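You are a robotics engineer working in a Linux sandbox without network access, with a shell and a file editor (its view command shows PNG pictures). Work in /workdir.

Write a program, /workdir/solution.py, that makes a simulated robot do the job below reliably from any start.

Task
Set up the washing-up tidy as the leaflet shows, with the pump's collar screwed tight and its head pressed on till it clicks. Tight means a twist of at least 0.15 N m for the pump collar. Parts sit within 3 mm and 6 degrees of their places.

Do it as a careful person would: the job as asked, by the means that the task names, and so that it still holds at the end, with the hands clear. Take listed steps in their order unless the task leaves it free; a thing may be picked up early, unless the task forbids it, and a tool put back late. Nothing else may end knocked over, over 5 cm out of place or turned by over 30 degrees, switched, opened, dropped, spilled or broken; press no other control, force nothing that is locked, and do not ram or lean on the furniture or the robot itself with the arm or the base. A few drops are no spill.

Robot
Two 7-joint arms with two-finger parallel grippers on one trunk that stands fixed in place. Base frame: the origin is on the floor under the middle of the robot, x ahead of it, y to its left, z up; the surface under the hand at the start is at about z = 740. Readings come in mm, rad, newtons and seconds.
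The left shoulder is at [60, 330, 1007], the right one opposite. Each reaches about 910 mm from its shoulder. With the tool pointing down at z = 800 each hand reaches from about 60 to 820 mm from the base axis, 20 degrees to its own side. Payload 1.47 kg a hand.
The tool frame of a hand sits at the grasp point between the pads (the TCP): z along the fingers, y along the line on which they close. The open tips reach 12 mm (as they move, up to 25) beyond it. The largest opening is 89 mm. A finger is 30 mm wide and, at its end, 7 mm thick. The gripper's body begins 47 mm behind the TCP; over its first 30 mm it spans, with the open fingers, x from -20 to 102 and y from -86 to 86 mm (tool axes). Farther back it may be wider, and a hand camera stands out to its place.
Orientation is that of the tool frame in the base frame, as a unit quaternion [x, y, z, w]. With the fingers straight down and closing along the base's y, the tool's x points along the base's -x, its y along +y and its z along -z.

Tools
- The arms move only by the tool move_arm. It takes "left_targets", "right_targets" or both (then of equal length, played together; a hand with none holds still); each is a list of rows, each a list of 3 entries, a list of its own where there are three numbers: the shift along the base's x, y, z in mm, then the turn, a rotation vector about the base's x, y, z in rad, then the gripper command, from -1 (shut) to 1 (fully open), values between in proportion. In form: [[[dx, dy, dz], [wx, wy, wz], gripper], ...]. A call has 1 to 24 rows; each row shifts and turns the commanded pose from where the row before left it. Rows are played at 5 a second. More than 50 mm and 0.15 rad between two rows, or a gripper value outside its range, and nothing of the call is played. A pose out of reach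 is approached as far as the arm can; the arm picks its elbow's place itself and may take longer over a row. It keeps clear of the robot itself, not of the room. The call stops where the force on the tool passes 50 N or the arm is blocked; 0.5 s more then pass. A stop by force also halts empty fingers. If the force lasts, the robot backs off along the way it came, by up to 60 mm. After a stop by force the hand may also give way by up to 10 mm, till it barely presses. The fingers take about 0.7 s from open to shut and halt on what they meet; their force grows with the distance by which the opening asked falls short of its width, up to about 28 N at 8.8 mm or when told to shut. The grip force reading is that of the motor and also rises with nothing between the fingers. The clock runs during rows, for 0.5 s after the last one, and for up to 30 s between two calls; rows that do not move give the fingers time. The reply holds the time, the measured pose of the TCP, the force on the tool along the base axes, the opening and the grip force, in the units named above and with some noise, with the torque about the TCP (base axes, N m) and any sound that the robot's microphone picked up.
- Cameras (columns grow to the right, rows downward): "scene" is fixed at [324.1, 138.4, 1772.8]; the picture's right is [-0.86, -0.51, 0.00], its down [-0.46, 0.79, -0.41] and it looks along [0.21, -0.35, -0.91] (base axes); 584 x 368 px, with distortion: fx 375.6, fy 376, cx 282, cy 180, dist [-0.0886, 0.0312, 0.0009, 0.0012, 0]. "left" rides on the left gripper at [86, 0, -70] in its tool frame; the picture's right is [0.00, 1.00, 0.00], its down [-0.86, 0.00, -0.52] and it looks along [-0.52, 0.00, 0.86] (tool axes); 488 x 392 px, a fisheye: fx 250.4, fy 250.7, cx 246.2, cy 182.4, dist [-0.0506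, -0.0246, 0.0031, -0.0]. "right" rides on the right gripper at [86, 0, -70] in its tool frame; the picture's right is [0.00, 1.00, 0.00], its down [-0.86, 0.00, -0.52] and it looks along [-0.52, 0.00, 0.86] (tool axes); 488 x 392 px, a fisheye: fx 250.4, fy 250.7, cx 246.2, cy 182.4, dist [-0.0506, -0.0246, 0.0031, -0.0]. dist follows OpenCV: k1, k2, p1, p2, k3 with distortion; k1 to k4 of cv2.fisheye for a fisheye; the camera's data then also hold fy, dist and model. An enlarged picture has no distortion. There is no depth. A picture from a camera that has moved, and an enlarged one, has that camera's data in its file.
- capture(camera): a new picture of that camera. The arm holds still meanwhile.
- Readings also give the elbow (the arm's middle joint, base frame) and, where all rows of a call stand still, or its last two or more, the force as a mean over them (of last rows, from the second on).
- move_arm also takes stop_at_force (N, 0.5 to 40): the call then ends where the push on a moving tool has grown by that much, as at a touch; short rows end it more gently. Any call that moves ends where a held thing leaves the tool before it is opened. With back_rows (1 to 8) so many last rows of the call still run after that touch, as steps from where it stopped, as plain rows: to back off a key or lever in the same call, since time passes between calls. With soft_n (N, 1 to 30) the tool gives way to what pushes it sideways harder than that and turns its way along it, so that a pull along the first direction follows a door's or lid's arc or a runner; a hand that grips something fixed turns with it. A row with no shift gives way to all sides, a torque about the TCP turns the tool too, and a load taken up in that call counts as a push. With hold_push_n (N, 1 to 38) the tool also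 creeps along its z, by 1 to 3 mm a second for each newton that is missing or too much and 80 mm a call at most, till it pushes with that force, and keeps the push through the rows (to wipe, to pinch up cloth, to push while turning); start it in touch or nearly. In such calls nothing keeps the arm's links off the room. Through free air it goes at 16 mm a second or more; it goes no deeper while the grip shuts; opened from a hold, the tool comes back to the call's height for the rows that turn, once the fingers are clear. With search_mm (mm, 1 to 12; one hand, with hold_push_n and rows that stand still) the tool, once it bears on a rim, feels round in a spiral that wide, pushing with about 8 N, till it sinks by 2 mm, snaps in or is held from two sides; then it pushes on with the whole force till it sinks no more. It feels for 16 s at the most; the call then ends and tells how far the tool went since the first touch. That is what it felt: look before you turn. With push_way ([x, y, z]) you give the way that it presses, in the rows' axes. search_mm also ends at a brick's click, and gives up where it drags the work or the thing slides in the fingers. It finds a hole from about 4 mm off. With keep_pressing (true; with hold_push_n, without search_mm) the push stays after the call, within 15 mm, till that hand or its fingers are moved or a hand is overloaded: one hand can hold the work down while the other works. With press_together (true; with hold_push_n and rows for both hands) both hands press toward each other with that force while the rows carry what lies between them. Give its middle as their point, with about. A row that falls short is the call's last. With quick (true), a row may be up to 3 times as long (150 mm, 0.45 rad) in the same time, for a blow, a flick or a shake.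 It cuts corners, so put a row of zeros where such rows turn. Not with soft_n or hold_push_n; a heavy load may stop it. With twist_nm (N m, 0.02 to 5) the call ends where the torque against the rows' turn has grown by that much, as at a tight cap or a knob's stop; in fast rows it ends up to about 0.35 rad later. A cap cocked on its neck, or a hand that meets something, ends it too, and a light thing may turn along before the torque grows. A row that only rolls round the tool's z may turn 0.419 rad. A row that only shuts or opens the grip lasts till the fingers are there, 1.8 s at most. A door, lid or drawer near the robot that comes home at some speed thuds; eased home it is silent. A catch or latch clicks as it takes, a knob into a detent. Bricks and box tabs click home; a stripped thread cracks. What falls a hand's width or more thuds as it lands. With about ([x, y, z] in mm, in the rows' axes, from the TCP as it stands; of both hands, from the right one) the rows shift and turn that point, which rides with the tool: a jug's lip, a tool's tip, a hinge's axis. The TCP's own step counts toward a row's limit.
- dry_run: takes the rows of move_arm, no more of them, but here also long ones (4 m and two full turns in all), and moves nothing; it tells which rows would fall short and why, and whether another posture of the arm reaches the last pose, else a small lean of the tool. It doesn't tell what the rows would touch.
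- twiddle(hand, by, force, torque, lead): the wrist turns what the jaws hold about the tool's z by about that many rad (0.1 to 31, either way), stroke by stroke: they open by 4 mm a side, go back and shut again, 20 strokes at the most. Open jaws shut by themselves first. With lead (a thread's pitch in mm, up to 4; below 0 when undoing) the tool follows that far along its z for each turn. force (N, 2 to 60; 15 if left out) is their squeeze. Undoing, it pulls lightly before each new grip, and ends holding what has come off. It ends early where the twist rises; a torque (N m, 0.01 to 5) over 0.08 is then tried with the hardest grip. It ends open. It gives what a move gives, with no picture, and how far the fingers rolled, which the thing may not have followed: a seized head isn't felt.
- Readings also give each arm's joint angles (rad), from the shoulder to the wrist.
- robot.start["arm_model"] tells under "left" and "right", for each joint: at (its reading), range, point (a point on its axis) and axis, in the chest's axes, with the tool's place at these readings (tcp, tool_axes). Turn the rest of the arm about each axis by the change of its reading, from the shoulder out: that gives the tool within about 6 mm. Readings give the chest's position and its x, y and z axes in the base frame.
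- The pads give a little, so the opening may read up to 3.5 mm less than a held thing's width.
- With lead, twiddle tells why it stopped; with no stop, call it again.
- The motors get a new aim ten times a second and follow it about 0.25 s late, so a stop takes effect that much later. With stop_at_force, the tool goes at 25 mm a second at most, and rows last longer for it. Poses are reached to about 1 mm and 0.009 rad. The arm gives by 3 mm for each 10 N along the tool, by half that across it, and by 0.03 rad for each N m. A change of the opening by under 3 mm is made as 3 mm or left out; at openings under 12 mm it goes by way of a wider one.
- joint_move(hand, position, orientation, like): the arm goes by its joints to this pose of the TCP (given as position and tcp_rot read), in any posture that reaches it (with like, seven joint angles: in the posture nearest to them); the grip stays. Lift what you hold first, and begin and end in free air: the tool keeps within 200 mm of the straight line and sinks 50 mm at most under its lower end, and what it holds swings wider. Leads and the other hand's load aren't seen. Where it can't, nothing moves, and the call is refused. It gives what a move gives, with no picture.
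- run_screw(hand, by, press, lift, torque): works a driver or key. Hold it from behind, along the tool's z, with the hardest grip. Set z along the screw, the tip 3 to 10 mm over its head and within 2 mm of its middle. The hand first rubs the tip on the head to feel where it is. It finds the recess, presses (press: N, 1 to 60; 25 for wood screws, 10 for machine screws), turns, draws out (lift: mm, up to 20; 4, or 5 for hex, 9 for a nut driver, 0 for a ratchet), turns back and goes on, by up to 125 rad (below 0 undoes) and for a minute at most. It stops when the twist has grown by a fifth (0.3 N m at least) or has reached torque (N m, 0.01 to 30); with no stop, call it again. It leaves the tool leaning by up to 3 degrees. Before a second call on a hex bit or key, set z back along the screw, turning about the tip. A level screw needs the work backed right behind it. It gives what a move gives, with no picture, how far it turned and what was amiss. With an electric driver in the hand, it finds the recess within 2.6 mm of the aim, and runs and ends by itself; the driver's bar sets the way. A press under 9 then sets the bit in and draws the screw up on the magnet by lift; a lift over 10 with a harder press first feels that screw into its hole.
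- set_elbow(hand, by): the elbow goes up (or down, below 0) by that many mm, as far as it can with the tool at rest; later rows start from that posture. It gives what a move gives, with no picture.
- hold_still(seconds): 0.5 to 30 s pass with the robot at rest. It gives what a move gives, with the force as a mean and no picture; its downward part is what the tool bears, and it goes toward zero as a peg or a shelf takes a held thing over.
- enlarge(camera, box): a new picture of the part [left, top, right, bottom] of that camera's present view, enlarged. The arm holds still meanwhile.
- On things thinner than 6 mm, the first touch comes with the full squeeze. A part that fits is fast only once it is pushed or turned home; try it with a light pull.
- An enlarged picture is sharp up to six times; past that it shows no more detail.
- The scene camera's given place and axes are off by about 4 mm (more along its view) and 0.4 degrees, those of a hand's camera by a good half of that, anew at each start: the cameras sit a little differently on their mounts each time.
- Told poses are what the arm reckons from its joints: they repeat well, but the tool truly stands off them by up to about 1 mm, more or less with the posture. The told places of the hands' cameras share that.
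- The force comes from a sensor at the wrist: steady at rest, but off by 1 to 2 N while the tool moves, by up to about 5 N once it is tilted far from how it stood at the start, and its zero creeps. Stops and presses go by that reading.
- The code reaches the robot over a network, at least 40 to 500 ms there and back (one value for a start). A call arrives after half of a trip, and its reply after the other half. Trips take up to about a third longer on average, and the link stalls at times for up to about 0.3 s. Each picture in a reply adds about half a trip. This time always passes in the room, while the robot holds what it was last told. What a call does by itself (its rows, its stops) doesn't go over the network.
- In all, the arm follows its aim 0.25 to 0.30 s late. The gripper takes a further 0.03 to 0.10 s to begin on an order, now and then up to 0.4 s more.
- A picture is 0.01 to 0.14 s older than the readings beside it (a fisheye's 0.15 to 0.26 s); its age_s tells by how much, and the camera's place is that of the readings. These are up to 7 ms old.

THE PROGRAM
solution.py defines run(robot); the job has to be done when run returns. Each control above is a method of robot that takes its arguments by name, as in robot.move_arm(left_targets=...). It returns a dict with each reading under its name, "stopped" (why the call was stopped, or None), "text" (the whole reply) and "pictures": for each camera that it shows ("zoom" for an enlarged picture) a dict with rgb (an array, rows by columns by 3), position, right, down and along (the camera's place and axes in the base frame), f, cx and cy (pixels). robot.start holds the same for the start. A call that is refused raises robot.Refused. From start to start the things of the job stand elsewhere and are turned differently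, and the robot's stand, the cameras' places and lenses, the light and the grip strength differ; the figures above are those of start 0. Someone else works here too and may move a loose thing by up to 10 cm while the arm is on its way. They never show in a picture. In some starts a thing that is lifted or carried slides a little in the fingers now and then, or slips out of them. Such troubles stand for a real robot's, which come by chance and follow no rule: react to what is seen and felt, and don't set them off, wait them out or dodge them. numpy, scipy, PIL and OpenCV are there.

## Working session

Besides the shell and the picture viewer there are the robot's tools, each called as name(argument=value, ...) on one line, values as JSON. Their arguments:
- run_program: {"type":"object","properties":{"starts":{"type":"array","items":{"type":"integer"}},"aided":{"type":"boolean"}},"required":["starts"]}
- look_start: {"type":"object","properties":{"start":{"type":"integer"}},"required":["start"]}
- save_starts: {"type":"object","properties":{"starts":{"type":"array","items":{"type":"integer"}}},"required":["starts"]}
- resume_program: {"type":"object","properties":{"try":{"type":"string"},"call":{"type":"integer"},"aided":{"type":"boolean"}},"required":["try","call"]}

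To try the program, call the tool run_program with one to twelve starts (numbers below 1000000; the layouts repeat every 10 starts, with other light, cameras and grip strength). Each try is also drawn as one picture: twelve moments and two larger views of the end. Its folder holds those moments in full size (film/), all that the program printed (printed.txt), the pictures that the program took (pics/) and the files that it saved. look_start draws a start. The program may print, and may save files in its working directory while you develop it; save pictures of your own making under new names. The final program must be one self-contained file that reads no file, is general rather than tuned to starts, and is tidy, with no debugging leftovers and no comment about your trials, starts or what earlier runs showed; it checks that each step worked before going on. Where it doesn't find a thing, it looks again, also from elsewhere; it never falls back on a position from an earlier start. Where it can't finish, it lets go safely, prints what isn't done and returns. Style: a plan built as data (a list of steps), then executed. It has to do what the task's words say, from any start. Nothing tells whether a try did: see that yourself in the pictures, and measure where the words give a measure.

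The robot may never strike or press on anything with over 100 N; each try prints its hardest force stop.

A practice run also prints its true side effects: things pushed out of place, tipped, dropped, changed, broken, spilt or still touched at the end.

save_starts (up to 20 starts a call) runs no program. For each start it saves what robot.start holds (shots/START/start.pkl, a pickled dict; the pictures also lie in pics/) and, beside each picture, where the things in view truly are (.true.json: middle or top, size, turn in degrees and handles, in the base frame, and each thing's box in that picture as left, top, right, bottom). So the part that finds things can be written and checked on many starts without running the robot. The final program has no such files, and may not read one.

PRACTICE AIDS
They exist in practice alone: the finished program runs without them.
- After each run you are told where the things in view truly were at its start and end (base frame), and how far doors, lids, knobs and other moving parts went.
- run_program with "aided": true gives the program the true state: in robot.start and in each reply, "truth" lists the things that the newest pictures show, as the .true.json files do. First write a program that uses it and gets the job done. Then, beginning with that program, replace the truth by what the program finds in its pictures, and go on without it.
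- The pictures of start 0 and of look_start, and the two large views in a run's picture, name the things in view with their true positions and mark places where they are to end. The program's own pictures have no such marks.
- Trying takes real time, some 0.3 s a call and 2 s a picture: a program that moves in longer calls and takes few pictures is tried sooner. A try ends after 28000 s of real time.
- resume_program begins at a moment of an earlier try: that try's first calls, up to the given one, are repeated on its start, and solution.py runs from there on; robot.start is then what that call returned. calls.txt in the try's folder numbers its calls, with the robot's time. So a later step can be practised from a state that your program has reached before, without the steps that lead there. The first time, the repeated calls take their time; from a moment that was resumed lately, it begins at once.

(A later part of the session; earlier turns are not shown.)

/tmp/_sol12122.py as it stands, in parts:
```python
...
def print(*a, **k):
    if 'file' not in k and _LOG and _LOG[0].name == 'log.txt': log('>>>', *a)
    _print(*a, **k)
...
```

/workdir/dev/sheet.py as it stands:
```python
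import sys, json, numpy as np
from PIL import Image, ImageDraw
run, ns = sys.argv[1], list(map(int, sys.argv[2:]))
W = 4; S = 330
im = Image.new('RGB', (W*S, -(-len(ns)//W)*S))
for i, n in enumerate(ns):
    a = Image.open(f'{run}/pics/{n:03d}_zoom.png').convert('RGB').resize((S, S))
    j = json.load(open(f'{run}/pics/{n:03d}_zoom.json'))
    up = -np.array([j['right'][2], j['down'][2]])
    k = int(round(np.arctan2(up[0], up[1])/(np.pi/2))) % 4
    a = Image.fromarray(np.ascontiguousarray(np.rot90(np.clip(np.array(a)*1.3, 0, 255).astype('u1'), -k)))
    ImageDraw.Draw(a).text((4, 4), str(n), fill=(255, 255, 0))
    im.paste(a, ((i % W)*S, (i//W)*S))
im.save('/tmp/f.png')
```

View /workdir/runs/056_start146/film.png

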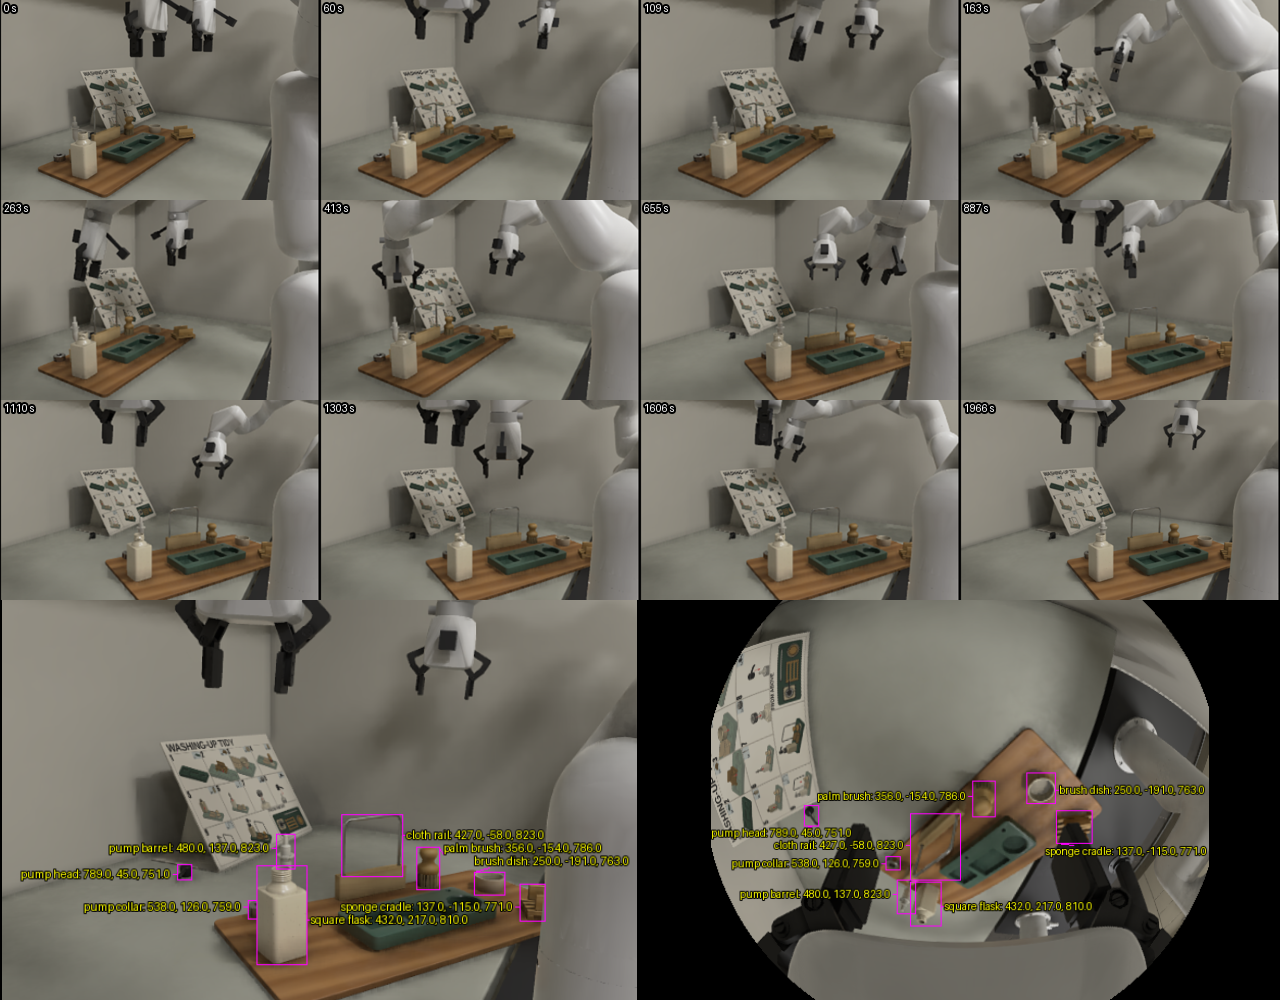

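```bash
cd /workdir && grep -n -v 'BAD\|seek' runs/056_start146/log.txt | cut -c1-230 | sed -n 18,60p; grep -n 'move_arm' runs/056_start146/calls.txt | head -20 | tr '\n' ' '; echo; sed -n 270,325p runs/056_start146/calls.txt | awk '{printf "%s:%s:%s  ", $1,$2,$4} END {print ""}'; echo; echo BOARD FIRST FITS; for d in runs/0{29,36,38,53,55,56}_*; do grep -m1 -h 'board mid' $d/log.txt | awk -v d=$d '{print d, $0}' | cut -c1-130; done
```

```text
52:   [36] leaflet mid [ 838.9 -224.6  869.4] tilt 0.2 yaw -86.0 score 0.38 C 0.40 [0.36 0.   0.   0.52 0.59 0.3  0.19 0.37 0.38 0.1  0.   0.28 0.   0.   0.   0.   0.   0.33] share [0.16 0.   0.   0.63 0.53 0.71 0.35 0.48 0.68 0.0
65:STEP 1 set the sponge cradle into the middle pocket call 267 t 494.6 cpu 165
66:  move sponge cradle left cost 0.6 w 52 flaw 0.0 seat | tilt 0 az 154 cam 51 -> tilt 0 az 0 cam 90 at [549.  61. 749.] up [0. 0. 1.]
68:>>> set the sponge cradle into the middle pocket: the sponge cradle is not where it was
74:   [51] leaflet mid [ 839.1 -230.5  868.2] tilt 0.3 yaw -86.3 score 0.51 C 0.46 [0.   0.   0.   0.67 0.34 0.32 0.   0.  ] share [0.   0.01 0.   0.61 0.36 0.06 0.   0.  ] moved 6.1 
80:   [56] leaflet mid [ 841.3 -229.2  866.8] tilt 0.6 yaw -85.9 score 0.45 C 0.48 [0.   0.   0.   0.46 0.66 0.46 0.31 0.39 0.25 0.   0.   0.   0.   0.  ] share [0.   0.   0.   0.16 0.6  0.58 0.37 0.72 0.06 0.   0.   0.   0.   0. 
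86:   [61] leaflet mid [ 842.3 -225.3  867.7] tilt 1.2 yaw -85.7 score 0.46 C 0.45 [0.   0.   0.   0.47 0.58 0.42 0.56 0.61 0.36 0.4  0.47 0.39 0.   0.   0.   0.   0.   0.   0.   0.37] share [0.   0.01 0.   0.15 0.05 0.6  0.58 0.5
91:>>> set the sponge cradle into the middle pocket: the sponge cradle is not to be found
97:   [69] leaflet mid [ 843.7 -226.7  867.4] tilt 0.9 yaw -86.2 score 0.58 C 0.59 [0.   0.08 0.08 0.69 0.6  0.   0.   0.  ] share [0.02 0.06 0.06 0.7  0.29 0.   0.   0.  ] moved 2.1 
103:   [74] leaflet mid [ 843.1 -226.9  867.4] tilt 0.6 yaw -86.2 score 0.58 C 0.60 [0.   0.08 0.12 0.59 0.71 0.66 0.58 0.41 0.   0.   0.   0.   0.   0.  ] share [0.02 0.06 0.06 0.07 0.7  0.66 0.29 0.26 0.   0.   0.   0.   0.   0.
109:   [79] leaflet mid [ 840.2 -226.9  864.7] tilt 1.0 yaw -85.9 score 0.51 C 0.47 [0.   0.53 0.79 0.71 0.57 0.53 0.54 0.64 0.26 0.33 0.41 0.   0.   0.5  0.   0.   0.3  0.   0.   0.62] share [0.02 0.07 0.08 0.07 0.17 0.7  0.68 0.
114:>>> set the sponge cradle into the middle pocket: the sponge cradle is not to be found
120:   [87] leaflet mid [ 842.  -224.   865.6] tilt 1.6 yaw -86.3 score 0.60 C 0.53 [0.7  0.   0.46 0.67 0.62 0.   0.   0.  ] share [0.17 0.   0.35 0.63 0.29 0.   0.   0.  ] moved 3.5 
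126:   [92] leaflet mid [ 841.7 -224.3  865.2] tilt 1.7 yaw -86.4 score 0.60 C 0.53 [0.68 0.   0.45 0.62 0.65 0.63 0.6  0.58 0.   0.   0.   0.   0.   0.  ] share [0.18 0.   0.35 0.42 0.64 0.57 0.29 0.36 0.   0.   0.   0.   0.   0.
132:   [97] leaflet mid [ 842.5 -225.2  863.3] tilt 1.8 yaw -85.9 score 0.55 C 0.57 [0.67 0.   0.5  0.66 0.5  0.66 0.7  0.53 0.59 0.59 0.37 0.   0.   0.48 0.   0.   0.   0.   0.   0.5 ] share [0.17 0.   0.35 0.42 0.29 0.63 0.57 0.
137:>>> set the sponge cradle into the middle pocket: the sponge cradle is not to be found
143:   [105] leaflet mid [ 842.3 -225.7  863.8] tilt 2.4 yaw -85.9 score 0.62 C 0.52 [0.82 0.91 0.78 0.66 0.52 0.12 0.   0.  ] share [0.11 0.07 0.08 0.7  0.39 0.06 0.   0.  ] moved 0.7 
149:   [110] leaflet mid [ 842.6 -225.1  862.8] tilt 2.2 yaw -86.0 score 0.53 C 0.45 [0.81 0.91 0.71 0.66 0.61 0.6  0.55 0.38 0.35 0.48 0.   0.37 0.   0.  ] share [0.11 0.07 0.08 0.07 0.7  0.58 0.39 0.68 0.07 0.55 0.   0.08 0.   0
155:   [115] leaflet mid [ 843.  -225.6  862.6] tilt 2.2 yaw -86.1 score 0.53 C 0.49 [0.8  0.9  0.78 0.7  0.56 0.6  0.57 0.6  0.53 0.37 0.5  0.2  0.49 0.   0.   0.43 0.   0.   0.   0.  ] share [0.11 0.07 0.08 0.07 0.18 0.7  0.58 0
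160:>>> set the sponge cradle into the middle pocket: the sponge cradle is not to be found
166:   [123] leaflet mid [ 843.5 -230.3  863.2] tilt 1.9 yaw -86.1 score 0.63 C 0.62 [0.   0.   0.   0.68 0.54 0.   0.   0.  ] share [0.   0.   0.   0.76 0.21 0.   0.   0.  ] moved 4.8 
172:   [128] leaflet mid [ 843.8 -228.8  863.8] tilt 1.8 yaw -86.2 score 0.54 C 0.63 [0.   0.   0.   0.   0.68 0.59 0.36 0.4  0.   0.46 0.   0.   0.   0.4 ] share [0.   0.   0.   0.   0.76 0.69 0.22 0.57 0.   0.05 0.   0.   0.   0
178:   [133] leaflet mid [ 842.5 -228.4  863.2] tilt 1.9 yaw -86.1 score 0.56 C 0.59 [0.   0.   0.   0.   0.2  0.66 0.58 0.69 0.44 0.4  0.63 0.   0.32 0.   0.   0.   0.   0.   0.38 0.49] share [0.   0.   0.   0.   0.05 0.76 0.69 0
183:>>> set the sponge cradle into the middle pocket: the sponge cradle is not to be found
189:   [141] leaflet mid [ 841.9 -227.6  864. ] tilt 2.2 yaw -86.0 score 0.58 C 0.48 [0.   0.   0.   0.66 0.42 0.   0.   0.  ] share [0.   0.   0.   0.73 0.21 0.   0.   0.  ] moved 1.3 
195:   [146] leaflet mid [ 843.5 -227.7  864.8] tilt 2.5 yaw -85.7 score 0.53 C 0.58 [0.   0.   0.   0.   0.61 0.67 0.38 0.39 0.   0.46 0.   0.   0.   0.2 ] share [0.   0.   0.   0.   0.73 0.7  0.21 0.58 0.   0.05 0.   0.   0.   0
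201:   [151] leaflet mid [ 841.9 -227.5  863.9] tilt 2.5 yaw -86.0 score 0.55 C 0.55 [0.   0.   0.   0.   0.8  0.62 0.65 0.61 0.49 0.35 0.59 0.   0.44 0.   0.   0.   0.   0.   0.25 0.53] share [0.   0.   0.   0.   0.05 0.74 0.7  0
206:>>> set the sponge cradle into the middle pocket: the sponge cradle is not to be found
212:   [159] leaflet mid [ 842.2 -221.1  865.2] tilt 2.6 yaw -86.3 score 0.67 C 0.63 [0.   0.77 0.72 0.74 0.57 0.   0.   0.  ] share [0.   0.07 0.09 0.61 0.3  0.   0.   0.  ] moved 6.6 
218:   [164] leaflet mid [ 842.3 -225.   865.2] tilt 2.4 yaw -86.2 score 0.60 C 0.60 [0.   0.82 0.71 0.08 0.74 0.53 0.59 0.57 0.   0.   0.   0.   0.   0.  ] share [0.   0.07 0.09 0.05 0.62 0.77 0.28 0.36 0.   0.   0.   0.   0.   0
224:   [169] leaflet mid [ 842.3 -225.1  863. ] tilt 1.9 yaw -86.0 score 0.56 C 0.55 [0.   0.82 0.66 0.14 0.61 0.68 0.56 0.69 0.59 0.57 0.36 0.   0.   0.5  0.   0.   0.   0.   0.   0.53] share [0.   0.06 0.09 0.06 0.42 0.62 0.78 0
229:>>> set the sponge cradle into the middle pocket: the sponge cradle is not to be found
230:>>> Not done: set the sponge cradle into the middle pocket; set the brush dish into the round pocket; stand the brush in its dish; stand the flask in the square pocket; hang the pump barrel in the flask; screw the collar on ti
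231:END call 1059 t 1966.0 cpu 742
268:268 498.5 s move_arm 274:274 512.9 s move_arm 
270:506.2:joint_move  271:507.6:hold_still  272:507.7:enlarge  273:507.9:enlarge  274:512.9:move_arm  275:515.9:joint_move  276:517.2:hold_still  277:517.3:enlarge  278:519.5:joint_move  279:520.6:hold_still  280:520.7:enlarge  281:529.3:joint_move  282:532.0:joint_move  283:533.1:hold_still  284:533.2:enlarge  285:533.4:enlarge  286:536.4:enlarge  287:536.6:enlarge  288:539.4:enlarge  289:539.6:enlarge  290:547.3:joint_move  291:548.9:joint_move  292:550.2:hold_still  293:550.3:enlarge  294:552.8:joint_move  295:553.9:hold_still  296:554.0:enlarge  297:555.8:joint_move  298:558.6:joint_move  299:559.7:hold_still  300:559.8:enlarge  301:562.2:joint_move  302:563.3:hold_still  303:563.4:enlarge  304:565.8:joint_move  305:566.9:hold_still  306:567.0:enlarge  307:568.5:joint_move  308:569.6:hold_still  309:569.7:enlarge  310:579.9:joint_move  311:581.0:hold_still  312:581.1:enlarge  313:581.3:enlarge  314:586.0:joint_move  315:588.9:joint_move  316:590.0:hold_still  317:590.1:enlarge  318:590.3:enlarge  319:593.0:enlarge  320:593.2:enlarge  321:597.9:joint_move  322:599.2:hold_still  323:599.4:enlarge  324:603.5:joint_move  325:604.6:hold_still  

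BOARD FIRST FITS
runs/029_start40    [0] board mid [588.7 -90.8 760.5] tilt 0.4 yaw -89.8 score 0.50 [0.57 0.46] share [0.91 1.  ] moved -1.0 
runs/029_start41    [0] board mid [583.5  11.  766.9] tilt 0.1 yaw -89.8 score 0.58 [0.57 0.6 ] share [1. 1.] moved -1.0 
runs/029_start42    [0] board mid [590.2 -90.1 764.7] tilt 0.1 yaw -89.8 score 0.59 [0.62 0.59] share [0.9 1. ] moved -1.0 
runs/029_start43    [0] board mid [584.2 -38.9 767.5] tilt 0.4 yaw -89.9 score 0.60 [0.62 0.59] share [0.95 1.  ] moved -1.0 
runs/029_start44    [0] board mid [588.7  10.5 765.9] tilt 0.1 yaw -89.9 score 0.58 [0.6  0.58] share [1. 1.] moved -1.0 
runs/029_start45    [0] board mid [635.4 -90.3 767.2] tilt 0.2 yaw -90.3 score 0.56 [0.56 0.59] share [0.93 1.  ] moved -1.0 
runs/029_start46    [0] board mid [589.8  61.1 764.4] tilt 0.3 yaw -89.9 score 0.61 [0.66 0.58] share [1.   0.94] moved -1.0 
runs/029_start47    [0] board mid [583.3 -42.1 765.8] tilt 0.3 yaw -90.0 score 0.58 [0.57 0.61] share [0.94 1.  ] moved -1.0 
runs/029_start48    [0] board mid [ 586.6 -138.4  765.3] tilt 0.3 yaw -89.6 score 0.59 [0.58 0.62] share [0.85 1.  ] moved -1.0 
runs/029_start49    [0] board mid [585.4   9.1 766.5] tilt 0.1 yaw -90.1 score 0.58 [0.55 0.62] share [0.88 0.99] moved -1.0 
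runs/036_start100    [0] board mid [588.6 -91.7 764.6] tilt 0.4 yaw -89.8 score 0.65 [0.7  0.62] share [1.   0.99] moved -1.0 
runs/036_start101    [0] board mid [586.3   8.2 766.8] tilt 0.2 yaw -89.7 score 0.57 [0.58 0.56] share [1.   0.99] moved -1.0 
runs/036_start102    [0] board mid [586.6 -94.5 767.9] tilt 0.1 yaw -89.9 score 0.67 [0.67 0.7 ] share [0.97 1.  ] moved -1.0 
runs/036_start103    [0] board mid [586.1 -44.6 768.3] tilt 0.4 yaw -89.8 score 0.57 [0.55 0.6 ] share [0.82 1.  ] moved -1.0 
runs/036_start104    [0] board mid [587.   11.4 766.8] tilt 0.1 yaw -90.1 score 0.58 [0.57 0.6 ] share [1.   0.99] moved -1.0 
runs/036_start105    [0] board mid [636.2 -91.8 762.4] tilt 0.3 yaw -90.3 score 0.55 [0.54 0.57] share [0.94 1.  ] moved -1.0 
runs/036_start106    [0] board mid [584.8  62.5 768.7] tilt 0.6 yaw -89.9 score 0.63 [0.69 0.6 ] share [1.   0.93] moved -1.0 
runs/036_start107    [0] board mid [582.8 -39.6 767.4] tilt 0.2 yaw -89.9 score 0.59 [0.59 0.62] share [0.95 1.  ] moved -1.0 
runs/036_start108    [0] board mid [ 584.4 -139.8  766.2] tilt 0.5 yaw -89.9 score 0.61 [0.61 0.63] share [0.84 1.  ] moved -1.0 
runs/036_start109    [0] board mid [585.   10.4 766.9] tilt 0.2 yaw -90.3 score 0.61 [0.63 0.6 ] share [0.97 0.99] moved -1.0 
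runs/038_start110    [0] board mid [585.1 -93.9 765.7] tilt 0.3 yaw -89.9 score 0.57 C 0.55 [0.61 0.56] share [0.89 1.  ] moved -1
runs/038_start111    [0] board mid [585.8  10.3 766.6] tilt 0.3 yaw -89.9 score 0.60 C 0.58 [0.62 0.6 ] share [1.   0.99] moved -1
runs/038_start112    [0] board mid [587.6 -87.  762.5] tilt 0.4 yaw -89.7 score 0.62 C 0.60 [0.65 0.61] share [0.9 1. ] moved -1.0
runs/038_start113    [0] board mid [587.3 -43.1 762.2] tilt 0.2 yaw -90.0 score 0.56 C 0.50 [0.58 0.55] share [0.96 1.  ] moved -1
runs/038_start114    [0] board mid [587.5   8.4 766.9] tilt 0.4 yaw -89.7 score 0.59 C 0.58 [0.58 0.61] share [1.   0.99] moved -1
runs/038_start115    [0] board mid [636.7 -91.8 767.4] tilt 0.5 yaw -89.8 score 0.48 C 0.47 [0.51 0.48] share [0.93 1.  ] moved -1
runs/038_start116    [0] board mid [585.8  58.4 765.5] tilt 0.3 yaw -89.7 score 0.61 C 0.56 [0.65 0.58] share [1.   0.93] moved -1
runs/038_start117    [0] board mid [588.3 -43.2 765.1] tilt 0.2 yaw -89.8 score 0.55 C 0.51 [0.54 0.58] share [0.95 1.  ] moved -1
runs/038_start118    [0] board mid [ 586.2 -138.4  765.8] tilt 0.3 yaw -89.9 score 0.56 C 0.55 [0.57 0.57] share [0.84 1.  ] moved
runs/038_start119    [0] board mid [586.4  11.3 764.8] tilt 0.3 yaw -89.8 score 0.63 C 0.64 [0.59 0.69] share [1. 1.] moved -1.0 
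runs/053_start120    [0] board mid [588.  -95.6 766.3] tilt 0.4 yaw -90.1 score 0.47 C 0.50 [0.39 0.55] share [0.89 1.  ] moved -1
runs/053_start121    [0] board mid [583.5  11.9 766.8] tilt 0.3 yaw -89.8 score 0.57 C 0.56 [0.59 0.58] share [1.   0.98] moved -1
runs/053_start122    [0] board mid [584.5 -91.7 762.3] tilt 0.1 yaw -90.1 score 0.62 C 0.61 [0.67 0.6 ] share [0.91 1.  ] moved -1
runs/053_start123    [0] board mid [585.6 -40.  768.3] tilt 0.6 yaw -90.3 score 0.59 C 0.52 [0.58 0.62] share [0.95 1.  ] moved -1
runs/053_start124    [0] board mid [587.5  12.  764.5] tilt 0.1 yaw -89.7 score 0.59 C 0.58 [0.59 0.6 ] share [1.   0.99] moved -1
runs/053_start125    [0] board mid [633.7 -88.2 767.8] tilt 0.4 yaw -89.9 score 0.54 C 0.57 [0.5  0.59] share [0.94 1.  ] moved -1
runs/053_start126    [0] board mid [585.9  60.3 765.4] tilt 0.4 yaw -89.6 score 0.56 C 0.51 [0.55 0.6 ] share [1.   0.93] moved -1
runs/053_start127    [0] board mid [584.1 -41.5 767.6] tilt 0.1 yaw -90.0 score 0.58 C 0.52 [0.59 0.59] share [0.94 1.  ] moved -1
runs/053_start128    [0] board mid [ 588.7 -143.6  766.6] tilt 0.3 yaw -89.8 score 0.63 C 0.54 [0.73 0.57] share [0.95 1.  ] moved
runs/053_start129    [0] board mid [583.4   7.4 767.4] tilt 0.0 yaw -90.2 score 0.58 C 0.51 [0.62 0.57] share [0.97 0.99] moved -1
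runs/055_start131    [0] board mid [587.6  11.3 762.7] tilt 0.1 yaw -90.0 score 0.59 C 0.51 [0.63 0.56] share [1. 1.] moved -1.0 
runs/055_start135    [0] board mid [634.  -93.1 768.7] tilt 0.2 yaw -90.1 score 0.55 C 0.57 [0.52 0.6 ] share [0.93 1.  ] moved -1
runs/056_start140    [0] board mid [585.2 -89.4 765.1] tilt 0.2 yaw -90.0 score 0.64 C 0.64 [0.72 0.59] share [0.94 1.  ] moved -1
runs/056_start141    [0] board mid [581.7   7.5 766.8] tilt 0.4 yaw -89.9 score 0.55 C 0.55 [0.59 0.54] share [1.   0.99] moved -1
runs/056_start142    [0] board mid [585.1 -88.5 765. ] tilt 0.3 yaw -89.8 score 0.64 C 0.61 [0.66 0.63] share [0.9 1. ] moved -1.0
runs/056_start143    [0] board mid [584.8 -39.6 767.4] tilt 0.2 yaw -89.7 score 0.58 C 0.52 [0.59 0.59] share [0.95 1.  ] moved -1
runs/056_start144    [0] board mid [584.8  10.1 767. ] tilt 0.2 yaw -90.0 score 0.59 C 0.58 [0.61 0.6 ] share [1.   0.99] moved -1
runs/056_start145    [0] board mid [635.8 -91.1 765.3] tilt 0.2 yaw -89.9 score 0.56 C 0.56 [0.53 0.6 ] share [0.78 1.  ] moved -1
runs/056_start146    [0] BAD board mid [588.   60.6 759.6] tilt 0.3 yaw -90.1 score 0.57 C 0.53 [0.57 0.58] share [1.   0.94] move
runs/056_start147    [0] board mid [583.7 -39.3 767.3] tilt 0.2 yaw -90.0 score 0.58 C 0.53 [0.62 0.55] share [0.98 1.  ] moved -1
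runs/056_start148    [0] board mid [ 589.2 -139.5  760.7] tilt 0.1 yaw -89.8 score 0.62 C 0.55 [0.6  0.65] share [0.85 1.  ] moved
runs/056_start149    [0] board mid [583.3  10.7 765.6] tilt 0.2 yaw -89.6 score 0.57 C 0.50 [0.61 0.56] share [0.88 0.99] moved -1
```

```bash
cd /workdir && sed -n 60,72p runs/056_start146/log.txt | cut -c1-300; sed -n 255,276p runs/056_start146/calls.txt | awk '{printf "%s:%s:%s  ", $1,$2,$4} END {print ""}'; python3 - <<'E'
import os, subprocess
run='runs/056_start146'
calls=[l.split() for l in open(run+'/calls.txt')]
en=[int(c[0]) for c in calls if c[3]=='enlarge']
pics=sorted(int(f[:3]) if f[3]=='_' else int(f[:4]) for f in os.listdir(run+'/pics') if f.endswith('zoom.png'))
sel=[(a,b) for a,b in zip(en,pics) if 245<a<297]
print(len(en),len(pics),sel)
subprocess.run(['python3','dev/sheet.py',run]+[str(b) for a,b in sel][-16:])
E
```

```text
   [42] BAD cloth rail mid [817.2  50.7 753.1] tilt 90.0 yaw 4.2 score 0.16 C 0.02 [0.14 0.17] share [0.31 1.  ] moved -1.0 {t90 s0.16 C0.02 g-50 c0.90 | t89 s0.52 C0.10 g204 c0.74 | t134 s0.54 C0.13 g159 c0.81 | t89 s0.43 C0.02 g131 c0.83 | t124 s0.43 C0.09 g124 c0.80}
  seek flask [([570.0, 291.0, 812.0], 0.16), ([570.0, 300.0, 812.0], 0.14), ([843.0, 87.0, 770.0], 0.11)]
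   [43] BAD flask mid [571.8 290.5 811.6] tilt 0.1 yaw 9.2 score 0.26 C 0.13 [0.33 0.2 ] share [1. 1.] moved -1.0 {t0 s0.26 C0.13 g46 c0.92 | t0 s0.27 C0.20 g58 c0.88 | t1 s0.30 C0.14 g80 c0.93 | t90 s0.19 C0.10 g-16 c0.90 | t90 s0.25 C0.10 g29 c0.93}
   [44] BAD flask mid [845.   86.5 766.1] tilt 90.0 yaw 157.9 score 0.06 C 0.05 [0.05 0.07] share [1. 1.] moved -1.0 {t90 s0.06 C0.05 g-129 c0.95 | t80 s0.20 C0.06 g-17 c0.94 | t92 s0.17 C0.08 g-39 c0.87 | t119 s0.19 C0.07 g-18 c0.88 | t122 s0.12 C0.06 g-75 c0.93}
   [45] BAD flask mid [742.3  30.2 788.7] tilt 72.3 yaw -25.1 score 0.10 C 0.06 [0.09 0.11] share [1. 1.] moved -1.0 {t72 s0.10 C0.06 g-110 c0.81 | t90 s0.20 C0.03 g-15 c0.84 | t132 s0.18 C0.15 g-36 c0.82 | t31 s0.19 C0.11 g-25 c0.84 | t104 s0.19 C0.13 g-24 c0.77}
STEP 1 set the sponge cradle into the middle pocket call 267 t 494.6 cpu 165
  move sponge cradle left cost 0.6 w 52 flaw 0.0 seat | tilt 0 az 154 cam 51 -> tilt 0 az 0 cam 90 at [549.  61. 749.] up [0. 0. 1.]
   [46] BAD sponge cradle mid [ 475.8 -139.9  767.8] tilt 0.0 yaw -126.8 score 0.09 C 0.05 [0.12 0.06] share [0.96 0.9 ] moved 8.5 {t0 s0.09 C0.05 g-353 c0.06 | t81 s0.14 C0.08 g-109 c0.64 | t62 s0.19 C0.07 g-35 c0.65 | t124 s0.16 C0.05 g-55 c0.66 | t76 s0.15 C0.11 g-114 c0.76}
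>>> set the sponge cradle into the middle pocket: the sponge cradle is not where it was
  seek sponge cradle [([398.0, -167.0, 774.0], 0.25), ([388.0, -172.0, 775.0], 0.24), ([400.0, -152.0, 774.0], 0.22)]
   [47] BAD sponge cradle mid [ 393.5 -170.4  772.3] tilt 90.0 yaw -117.4 score 0.18 C 0.08 [0.11 0.25] share [1. 1.] moved -1.0 {t90 s0.18 C0.08 g-59 c0.71 | t0 s0.20 C0.08 g-60 c0.80 | t79 s0.18 C0.13 g-68 c0.79 | t90 s0.16 C0.09 g-101 c0.87 | t90 s0.17 C0.11 g-86 c0.82}
   [48] BAD sponge cradle mid [455.3 -31.3 767.5] tilt 0.0 yaw -111.0 score 0.21 C 0.06 [0.19 0.24] share [0.99 0.97] moved -1.0 {t0 s0.21 C0.06 g-14 c0.81 | t81 s0.28 C0.02 g115 c0.81 | t0 s0.27 C0.10 g158 c0.78 | t0 s0.26 C0.06 g128 c0.79 | t29 s0.25 C0.07 g123 c0.84}
   [49] BAD sponge cradle mid [ 406.5 -113.9  766.1] tilt 0.0 yaw -115.2 score 0.19 C 0.08 [0.15 0.23] share [1. 1.] moved -1.0 {t0 s0.19 C0.08 g-93 c0.69 | t0 s0.18 C0.09 g-94 c0.79 | t90 s0.22 C0.14 g11 c0.71 | t180 s0.20 C0.04 g-32 c0.84 | t97 s0.22 C0.19 g15 c0.83}
255:477.0:hold_still  256:477.1:enlarge  257:477.3:enlarge  258:482.8:joint_move  259:484.8:joint_move  260:485.9:hold_still  261:486.0:enlarge  262:486.2:enlarge  263:491.0:joint_move  264:493.4:joint_move  265:494.6:hold_still  266:494.6:enlarge  267:494.9:enlarge  268:498.5:move_arm  269:500.4:joint_move  270:506.2:joint_move  271:507.6:hold_still  272:507.7:enlarge  273:507.9:enlarge  274:512.9:move_arm  275:515.9:joint_move  276:517.2:hold_still  
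405 405 [(246, 285), (247, 286), (251, 290), (252, 291), (256, 296), (257, 297), (261, 301), (262, 302), (266, 306), (267, 307), (272, 313), (273, 314), (277, 318), (280, 321), (284, 326), (285, 327), (286, 328), (287, 329), (288, 330), (289, 331), (293, 335), (296, 338)]
```

View /tmp/f.png

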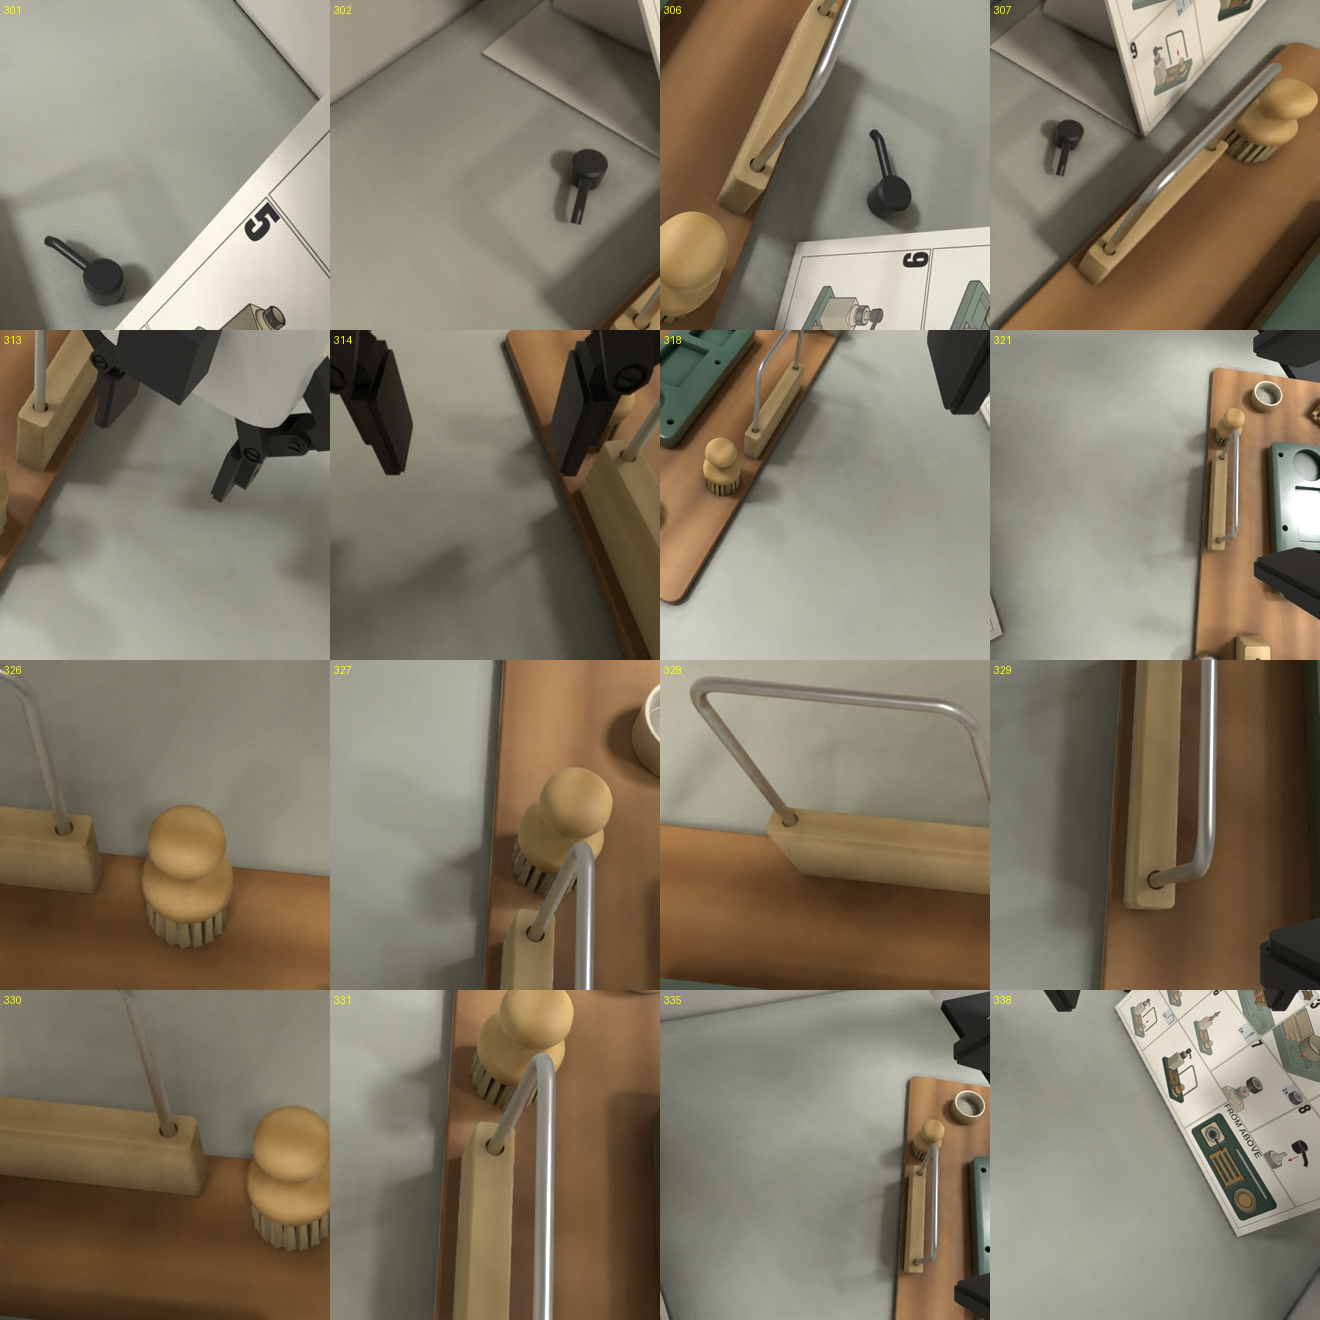

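```bash
cd /workdir && sed -n '/STEP 7/,$p' runs/056_start145/log.txt | cut -c1-220 | grep -v 'leaflet mid\|board mid' | head -40; cat dev/sim.py
```

```text
STEP 7 press the pump head on till it clicks call 313 t 650.1 cpu 134
  move pump head left cost 12.9 w 24 flaw 0.7 seat | tilt 45 az -37 cam -37 -> tilt 45 az -120 cam -120 at [611.  -9. 905.] up [0. 0. 1.]
   [56] BAD pump head mid [874.2 -19.2 754.1] tilt 7.1 yaw -7.4 score 0.11 C 0.07 [0.13 0.09] share [1. 1.] moved 3.9 {t7 s0.11 C0.07 g-43 c0.40 | t74 s0.13 C0.01 g-7 c0.53 | t53 s0.41 C0.04 g29 c0.41 | t90 s0.19 C0.09 g
>>> press the pump head on till it clicks: the pump head is not where it was
  seek pump head [([957.0, -8.0, 752.0], 0.58), ([956.0, -8.0, 759.0], 0.41), ([960.0, -9.0, 752.0], 0.4)]
   [57] pump head mid [957.1  -7.5 751.7] tilt 0.0 yaw -10.1 score 0.84 C 0.82 [0.86 0.84] share [1. 1.] moved -1.0 {t0 s0.84 C0.80 g224 c0.90 | t0 s0.84 C0.80 g224 c0.90 | t0 s0.84 C0.80 g224 c0.90 | t0 s0.84 C0.80 g224
  move cloth rail left cost 52.6 w 6 flaw 0.0 set down | tilt 60 az -0 cam -90 -> tilt 30 az -90 cam -0 at [567.  72. 756.] up [0. 1. 0.]
   [58] cloth rail mid [753.8 -99.5 823.1] tilt 0.3 yaw -90.5 score 0.67 C 0.68 [0.76 0.6 ] share [0.75 0.69] moved 1.1 {t0 s0.69 C0.67 g411 c0.81 | t0 s0.68 C0.66 g402 c0.82}
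   gripped 6.0 of 6.0 off [-0.5  0.3  0.6] force [1.4 1.3 1. ]
   [59] cloth rail mid [753.1 -98.6 878.7] tilt 0.3 yaw -90.9 score 0.76 C 0.63 [0.79 0.75] share [0.91 0.68] moved 0.9 
  move cloth rail left cost 48.8 w 6 flaw 0.0 set down | tilt 60 az -1 cam -91 -> tilt 30 az -90 cam 0 at [567.  72. 756.] up [0. 1. 0.]
   bears at [ 0.5  0.1 -3.2 -0.  -0.1  0. ] force [0.8 0.9 1.6]
>>> press the pump head on till it clicks: there is no way to move the pump head
  seek pump head [([958.0, -8.0, 751.0], 0.6), ([956.0, -6.0, 750.0], 0.37), ([937.0, -4.0, 770.0], 0.36)]
   [60] pump head mid [957.2  -7.4 751.5] tilt 0.1 yaw -9.9 score 0.85 C 0.83 [0.88 0.84] share [1. 1.] moved -1.0 {t0 s0.84 C0.83 g230 c0.98 | t0 s0.84 C0.83 g230 c0.98 | t0 s0.84 C0.82 g230 c0.97 | t0 s0.61 C0.59 g141 
>>> press the pump head on till it clicks: there is no way to move the pump head
  seek pump head [([958.0, -8.0, 752.0], 0.59), ([956.0, -8.0, 760.0], 0.39), ([943.0, -6.0, 769.0], 0.37)]
   [61] pump head mid [957.   -7.3 751.5] tilt 0.1 yaw -9.9 score 0.83 C 0.81 [0.87 0.82] share [1. 1.] moved -1.0 {t0 s0.82 C0.78 g225 c0.97 | t0 s0.82 C0.78 g225 c0.97 | t0 s0.60 C0.48 g147 c0.89 | t0 s0.56 C0.58 g129 
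>>> press the pump head on till it clicks: there is no way to move the pump head
  seek pump head [([958.0, -8.0, 751.0], 0.58), ([937.0, -3.0, 770.0], 0.36), ([939.0, -6.0, 770.0], 0.36)]
   [62] pump head mid [957.1  -7.6 751.4] tilt 0.1 yaw -10.0 score 0.83 C 0.80 [0.86 0.82] share [1. 1.] moved -1.0 {t0 s0.82 C0.77 g221 c0.97 | t0 s0.82 C0.77 g221 c0.97 | t0 s0.82 C0.77 g221 c0.97 | t0 s0.60 C0.57 g135
>>> press the pump head on till it clicks: there is no way to move the pump head
  seek pump head [([957.0, -8.0, 751.0], 0.57), ([939.0, -0.0, 770.0], 0.37), ([949.0, -20.0, 752.0], 0.37)]
   [63] pump head mid [957.   -7.5 751.6] tilt 0.1 yaw -9.9 score 0.83 C 0.80 [0.87 0.82] share [1. 1.] moved -1.0 {t0 s0.83 C0.77 g227 c0.97 | t0 s0.83 C0.77 g227 c0.97 | t0 s0.61 C0.56 g140 c0.90 | t173 s0.48 C0.43 g10
>>> press the pump head on till it clicks: there is no way to move the pump head
  seek pump head [([958.0, -7.0, 751.0], 0.59), ([956.0, -9.0, 758.0], 0.38), ([937.0, -5.0, 769.0], 0.37)]
   [64] pump head mid [957.   -7.2 751.5] tilt 0.1 yaw -10.0 score 0.83 C 0.79 [0.86 0.83] share [1. 1.] moved -1.0 {t0 s0.82 C0.77 g222 c0.96 | t0 s0.82 C0.77 g222 c0.96 | t0 s0.61 C0.55 g142 c0.91 | t173 s0.47 C0.42 g1
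>>> press the pump head on till it clicks: there is no way to move the pump head
  seek pump head [([958.0, -7.0, 751.0], 0.59), ([948.0, -19.0, 752.0], 0.36), ([937.0, -1.0, 770.0], 0.36)]
   [65] pump head mid [957.   -7.3 751.5] tilt 0.1 yaw -9.9 score 0.84 C 0.84 [0.88 0.83] share [1. 1.] moved -1.0 {t0 s0.84 C0.82 g232 c0.97 | t0 s0.84 C0.82 g232 c0.97 | t0 s0.60 C0.56 g139 c0.87 | t173 s0.49 C0.44 g11
>>> press the pump head on till it clicks: there is no way to move the pump head
>>> Not done: press the pump head on till it clicks; point the spout at the cradle; stand the cloth rail in its holes; set the cloth rail upright; check that all still sits; draw the hands back
END call 437 t 922.7 cpu 205
"""Kinematic stand-in for the robot, with perfect sight, to fuzz the planning."""
exec(open('/workdir/dev/t_seq.py').read())
import io, contextlib
TRUTH, STATS, OUT = {}, {}, []
def log(*a): OUT.append(' '.join(map(str, a)))
def print(*a, **k): OUT.append('>>> ' + ' '.join(map(str, a))); STATS.setdefault('say', []).append(' '.join(map(str, a)))
def show(*a): pass
def note(*a): pass
def verdict(rig): pass
def skip_step(rig, k, step): log('STEP', k, step.title); return k == 0
def count(k): STATS[k] = STATS.get(k, 0) + 1
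def true_hit(rig, arm, joints):
    room = rig.room(arm); g = room.to_other_arm(arm.balls(joints)).min()
    if g < 0: log('   ARMS TOUCH %.0f' % g); count('arms touch')
def fake_call(rig, control, **a):
    count('calls'); stopped = None
    if control == 'joint_move':
        arm = next(x for x in rig.arms if x.hand == a['hand']); true_hit(rig, arm, np.linspace(arm.joints, a['like'], 20))
        arm.joints = np.array(a['like']); arm.tool = pose_of(a['position'], Rotation.from_quat(a['orientation']).as_matrix()); count('joint moves')
        if arm.held and DROPS.get(arm.held.name) and RNG.random() < 0.7 and STATS.get('lifted') is arm.held and arm.joints is not None:
            DROPS[arm.held.name] -= 1; t = arm.held; TRUTH[t.name] = drop_pose(rig, t, t.middle); arm.held = None; arm.opening = 0; t.lose()
            log('   DROP', t.name, np.round(carry(TRUTH[t.name], t.mesh.middle)), np.round(TRUTH[t.name][2, :3], 2)); raise Setback('slipped (put in by the test)')
    elif control == 'move_arm':
        arm = next(x for x in rig.arms if x.hand + '_targets' in a); rows = a[arm.hand + '_targets']; tool = arm.tool
        for shift, turn, order in rows: tool = pose_of(tool[:3, 3] + shift, rot(turn) @ tool[:3, :3])
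        if a.get('stop_at_force') == 4: tool = shifted(tool, 8 * Z); stopped = 'force'
        if not np.allclose(tool, arm.tool):
            (j,), (ok,) = arm.solve(tool[None], arm.joints)
            if not ok: (j,), (ok,) = arm.solve(tool[None], j)
            if not ok: log('   UNREACHED', np.round(j, 2)); count('unreached')
            true_hit(rig, arm, j[None])
            if PRESSED.get('thing'): TRUTH[PRESSED['thing'].name] = shifted(TRUTH[PRESSED['thing'].name], (tool - arm.tool)[:3, 3] * (1, 1, 0))
            arm.joints, arm.tool = j, tool
        arm.opening = (order + 1) * 44 if order > -1 else GRIPW.get(arm.hand, 0)
        if order > -1: GRIPW.pop(arm.hand, None)
    elif control == 'twiddle': stopped = 'torque'
    for arm in rig.arms:
        if arm.held: TRUTH[arm.held.name] = arm.held.pose = arm.tool @ arm.hold; STATS['lifted'] = arm.held
    return stopped
GRIPW, DROPS, PRESSED = {}, {}, {}
Rig.call = fake_call
_close = close_on
def close_on(rig, arm, thing, at, grip):
    GRIPW[arm.hand] = 0; o = rig.open_to
    def open_to(arm_, opening):
        if opening == 0: GRIPW[arm.hand] = grip['width'] - 1
        o(arm_, opening)
    rig.open_to = open_to
    try: _close(rig, arm, thing, at, grip)
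    finally: del rig.open_to
def push_down(rig, arm, depth, most): rig.clicks += 1
def snap(rig, arm, points):
    local = carry(inv(arm.tool @ CAMERA), points.mean(axis=0)[None])[0]
    if angle_between(local, Z) > 50 * DEG: count('no picture'); log('   NO PICTURE', arm.hand); return None
    return SimpleNamespace(eye=(arm.tool @ CAMERA)[:3, 3], arm=arm)
Rig.snap = snap
_watch = Rig.watch
def watch(rig, arm, *a, **k):
    ok = _watch(rig, arm, *a, **k)
    if not ok: count('no view'); log('   NO VIEW', arm.hand)
    return ok
Rig.watch = watch
def good(g): g.closure = 1; g.pose = TRUTH[g.thing.name]; g.scores, g.shares, g.spans = np.ones(2), np.ones(2), np.ones(2); return g
def fit(guesses, *a, **k): return [good(g) for g in guesses]
def refit(g, *a): return good(g)
class Search:
    def __init__(s, thing, views, others): s.thing = thing
    def candidates(s, *a, **k): p = TRUTH[s.thing.name]; MERITS[id(p)] = 1; return [p]
    def best(s, poses):
        return good(Guess(s.thing, None, LOOSE)) if length(carry(poses[0] - TRUTH[s.thing.name], s.thing.mesh.middle)) < 45 else None
def guess_hold(rig, arm, views): return Guess(arm.held, arm.held.pose, LOOSE)
_find = find_route
def find_route(arm, room, goal, count=14):
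    t0 = time.process_time(); r = _find(arm, room, goal, count)
    if count == 14:
        STATS['route s'] = round(STATS.get('route s', 0) + time.process_time() - t0, 1)
        if r is None: globals()['count']('no route')
        else:
            path = np.vstack([np.linspace(a, b, int(strides(a, b)) + 3) for a, b in itertools.pairwise([arm.joints, *r])])
            balls = arm.balls(path); small = balls[0, :, 3] < 30
            g = (room.tree.query(balls[:, small, :3], distance_upper_bound=70)[0] - balls[:, small, 3]).min(axis=1)
            far = strides(path[:, None], path[[0, -1]]).min(axis=1) > 5
            if far.any() and g[far].min() < 22: STATS.setdefault('tight', []).append((round(g[far].min()), 'L' * bool(arm.held)))
    return r
def drop_pose(rig, t, near, spread=45):
    """A random resting pose near a point that penetrates nothing."""
    others = [SimpleNamespace(pose=TRUTH[o.name], skin=o.skin, bears=o.bears) for o in vars(rig.things).values() if o is not t and o.name in TRUTH]
    relief = Relief(others); tree = cKDTree(np.vstack([carry(o.pose, o.skin) for o in others]))
    while True:
        rest = t.rests[RNG.integers(len(t.rests))] if spread or RNG.random() < 0.25 else t.rests[0]
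        xy = near[:2] + RNG.normal(size=2) * spread if spread else near[:2] + RNG.uniform((-140, -290), (230, 370))
        p = relief.settle(t, (pose_of((*xy, 0), rot(RNG.uniform(0, 6.3) * Z)) @ rest)[None])[0]
        pts = carry(p, t.skin[::3]); gap = pts[:, 2] - relief.heights[relief.cells(pts)]; low = pts[:, 2].min()
        floor = relief.heights[relief.cells(pts)]
        if low < 751 and gap.min() > -1 and np.median(floor) > low - 2 and relief.admits(t, p) and tree.query(pts[pts[:, 2] > low + 4])[0].min() > 1.5: return p
def simulate(seed, drops=0, fresh=False):
    global RNG
    RNG = np.random.default_rng(seed); rig = layout(seed % 10); TRUTH.clear(); STATS.clear(); OUT.clear(); GRIPW.clear(); DROPS.clear()
    rig.robot = Counted(rig.robot); parts = [getattr(rig.things, k) for k in ('cradle', 'dish', 'brush', 'flask', 'collar', 'head')]
    for t in vars(rig.things).values():
        if not (fresh and t in parts): TRUTH[t.name] = t.pose
    for t in parts if fresh else ():
        TRUTH[t.name] = t.pose = drop_pose(rig, t, rig.things.tray.middle, 0)
    names = [t.name for t in vars(rig.things).values() if t.pinches]
    for _ in range(drops): k = names[RNG.integers(8)]; DROPS[k] = DROPS.get(k, 0) + 1
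    with rig.keeping_above(TALLEST): single_out(rig, rig.things.collar, [rig.things.collar.pose])
    globals()['maybe_resumed'] = lambda r: rig
    t0 = time.process_time(); run(FakeRobot(0)); STATS.pop('lifted', 0); said = [s for s in STATS.pop('say') if 'by the test' not in s]
    os.makedirs('/tmp/sim', exist_ok=True); open(f'/tmp/sim/{seed}.txt', 'w').write('\n'.join(OUT))
    _print(seed, 'OK  ' if 'set up' in said[-1] else 'FAIL', '%.0fs' % (time.process_time() - t0), STATS, list(dict.fromkeys(s[:110] for s in said[:-1])), flush=True)
    return rig
if 'sim.py' in sys.argv[0]:
    drops, fresh = int(sys.argv[1]), int(sys.argv[2])
    for seed in range(int(sys.argv[3]), int(sys.argv[4])): simulate(seed, drops, fresh)
```

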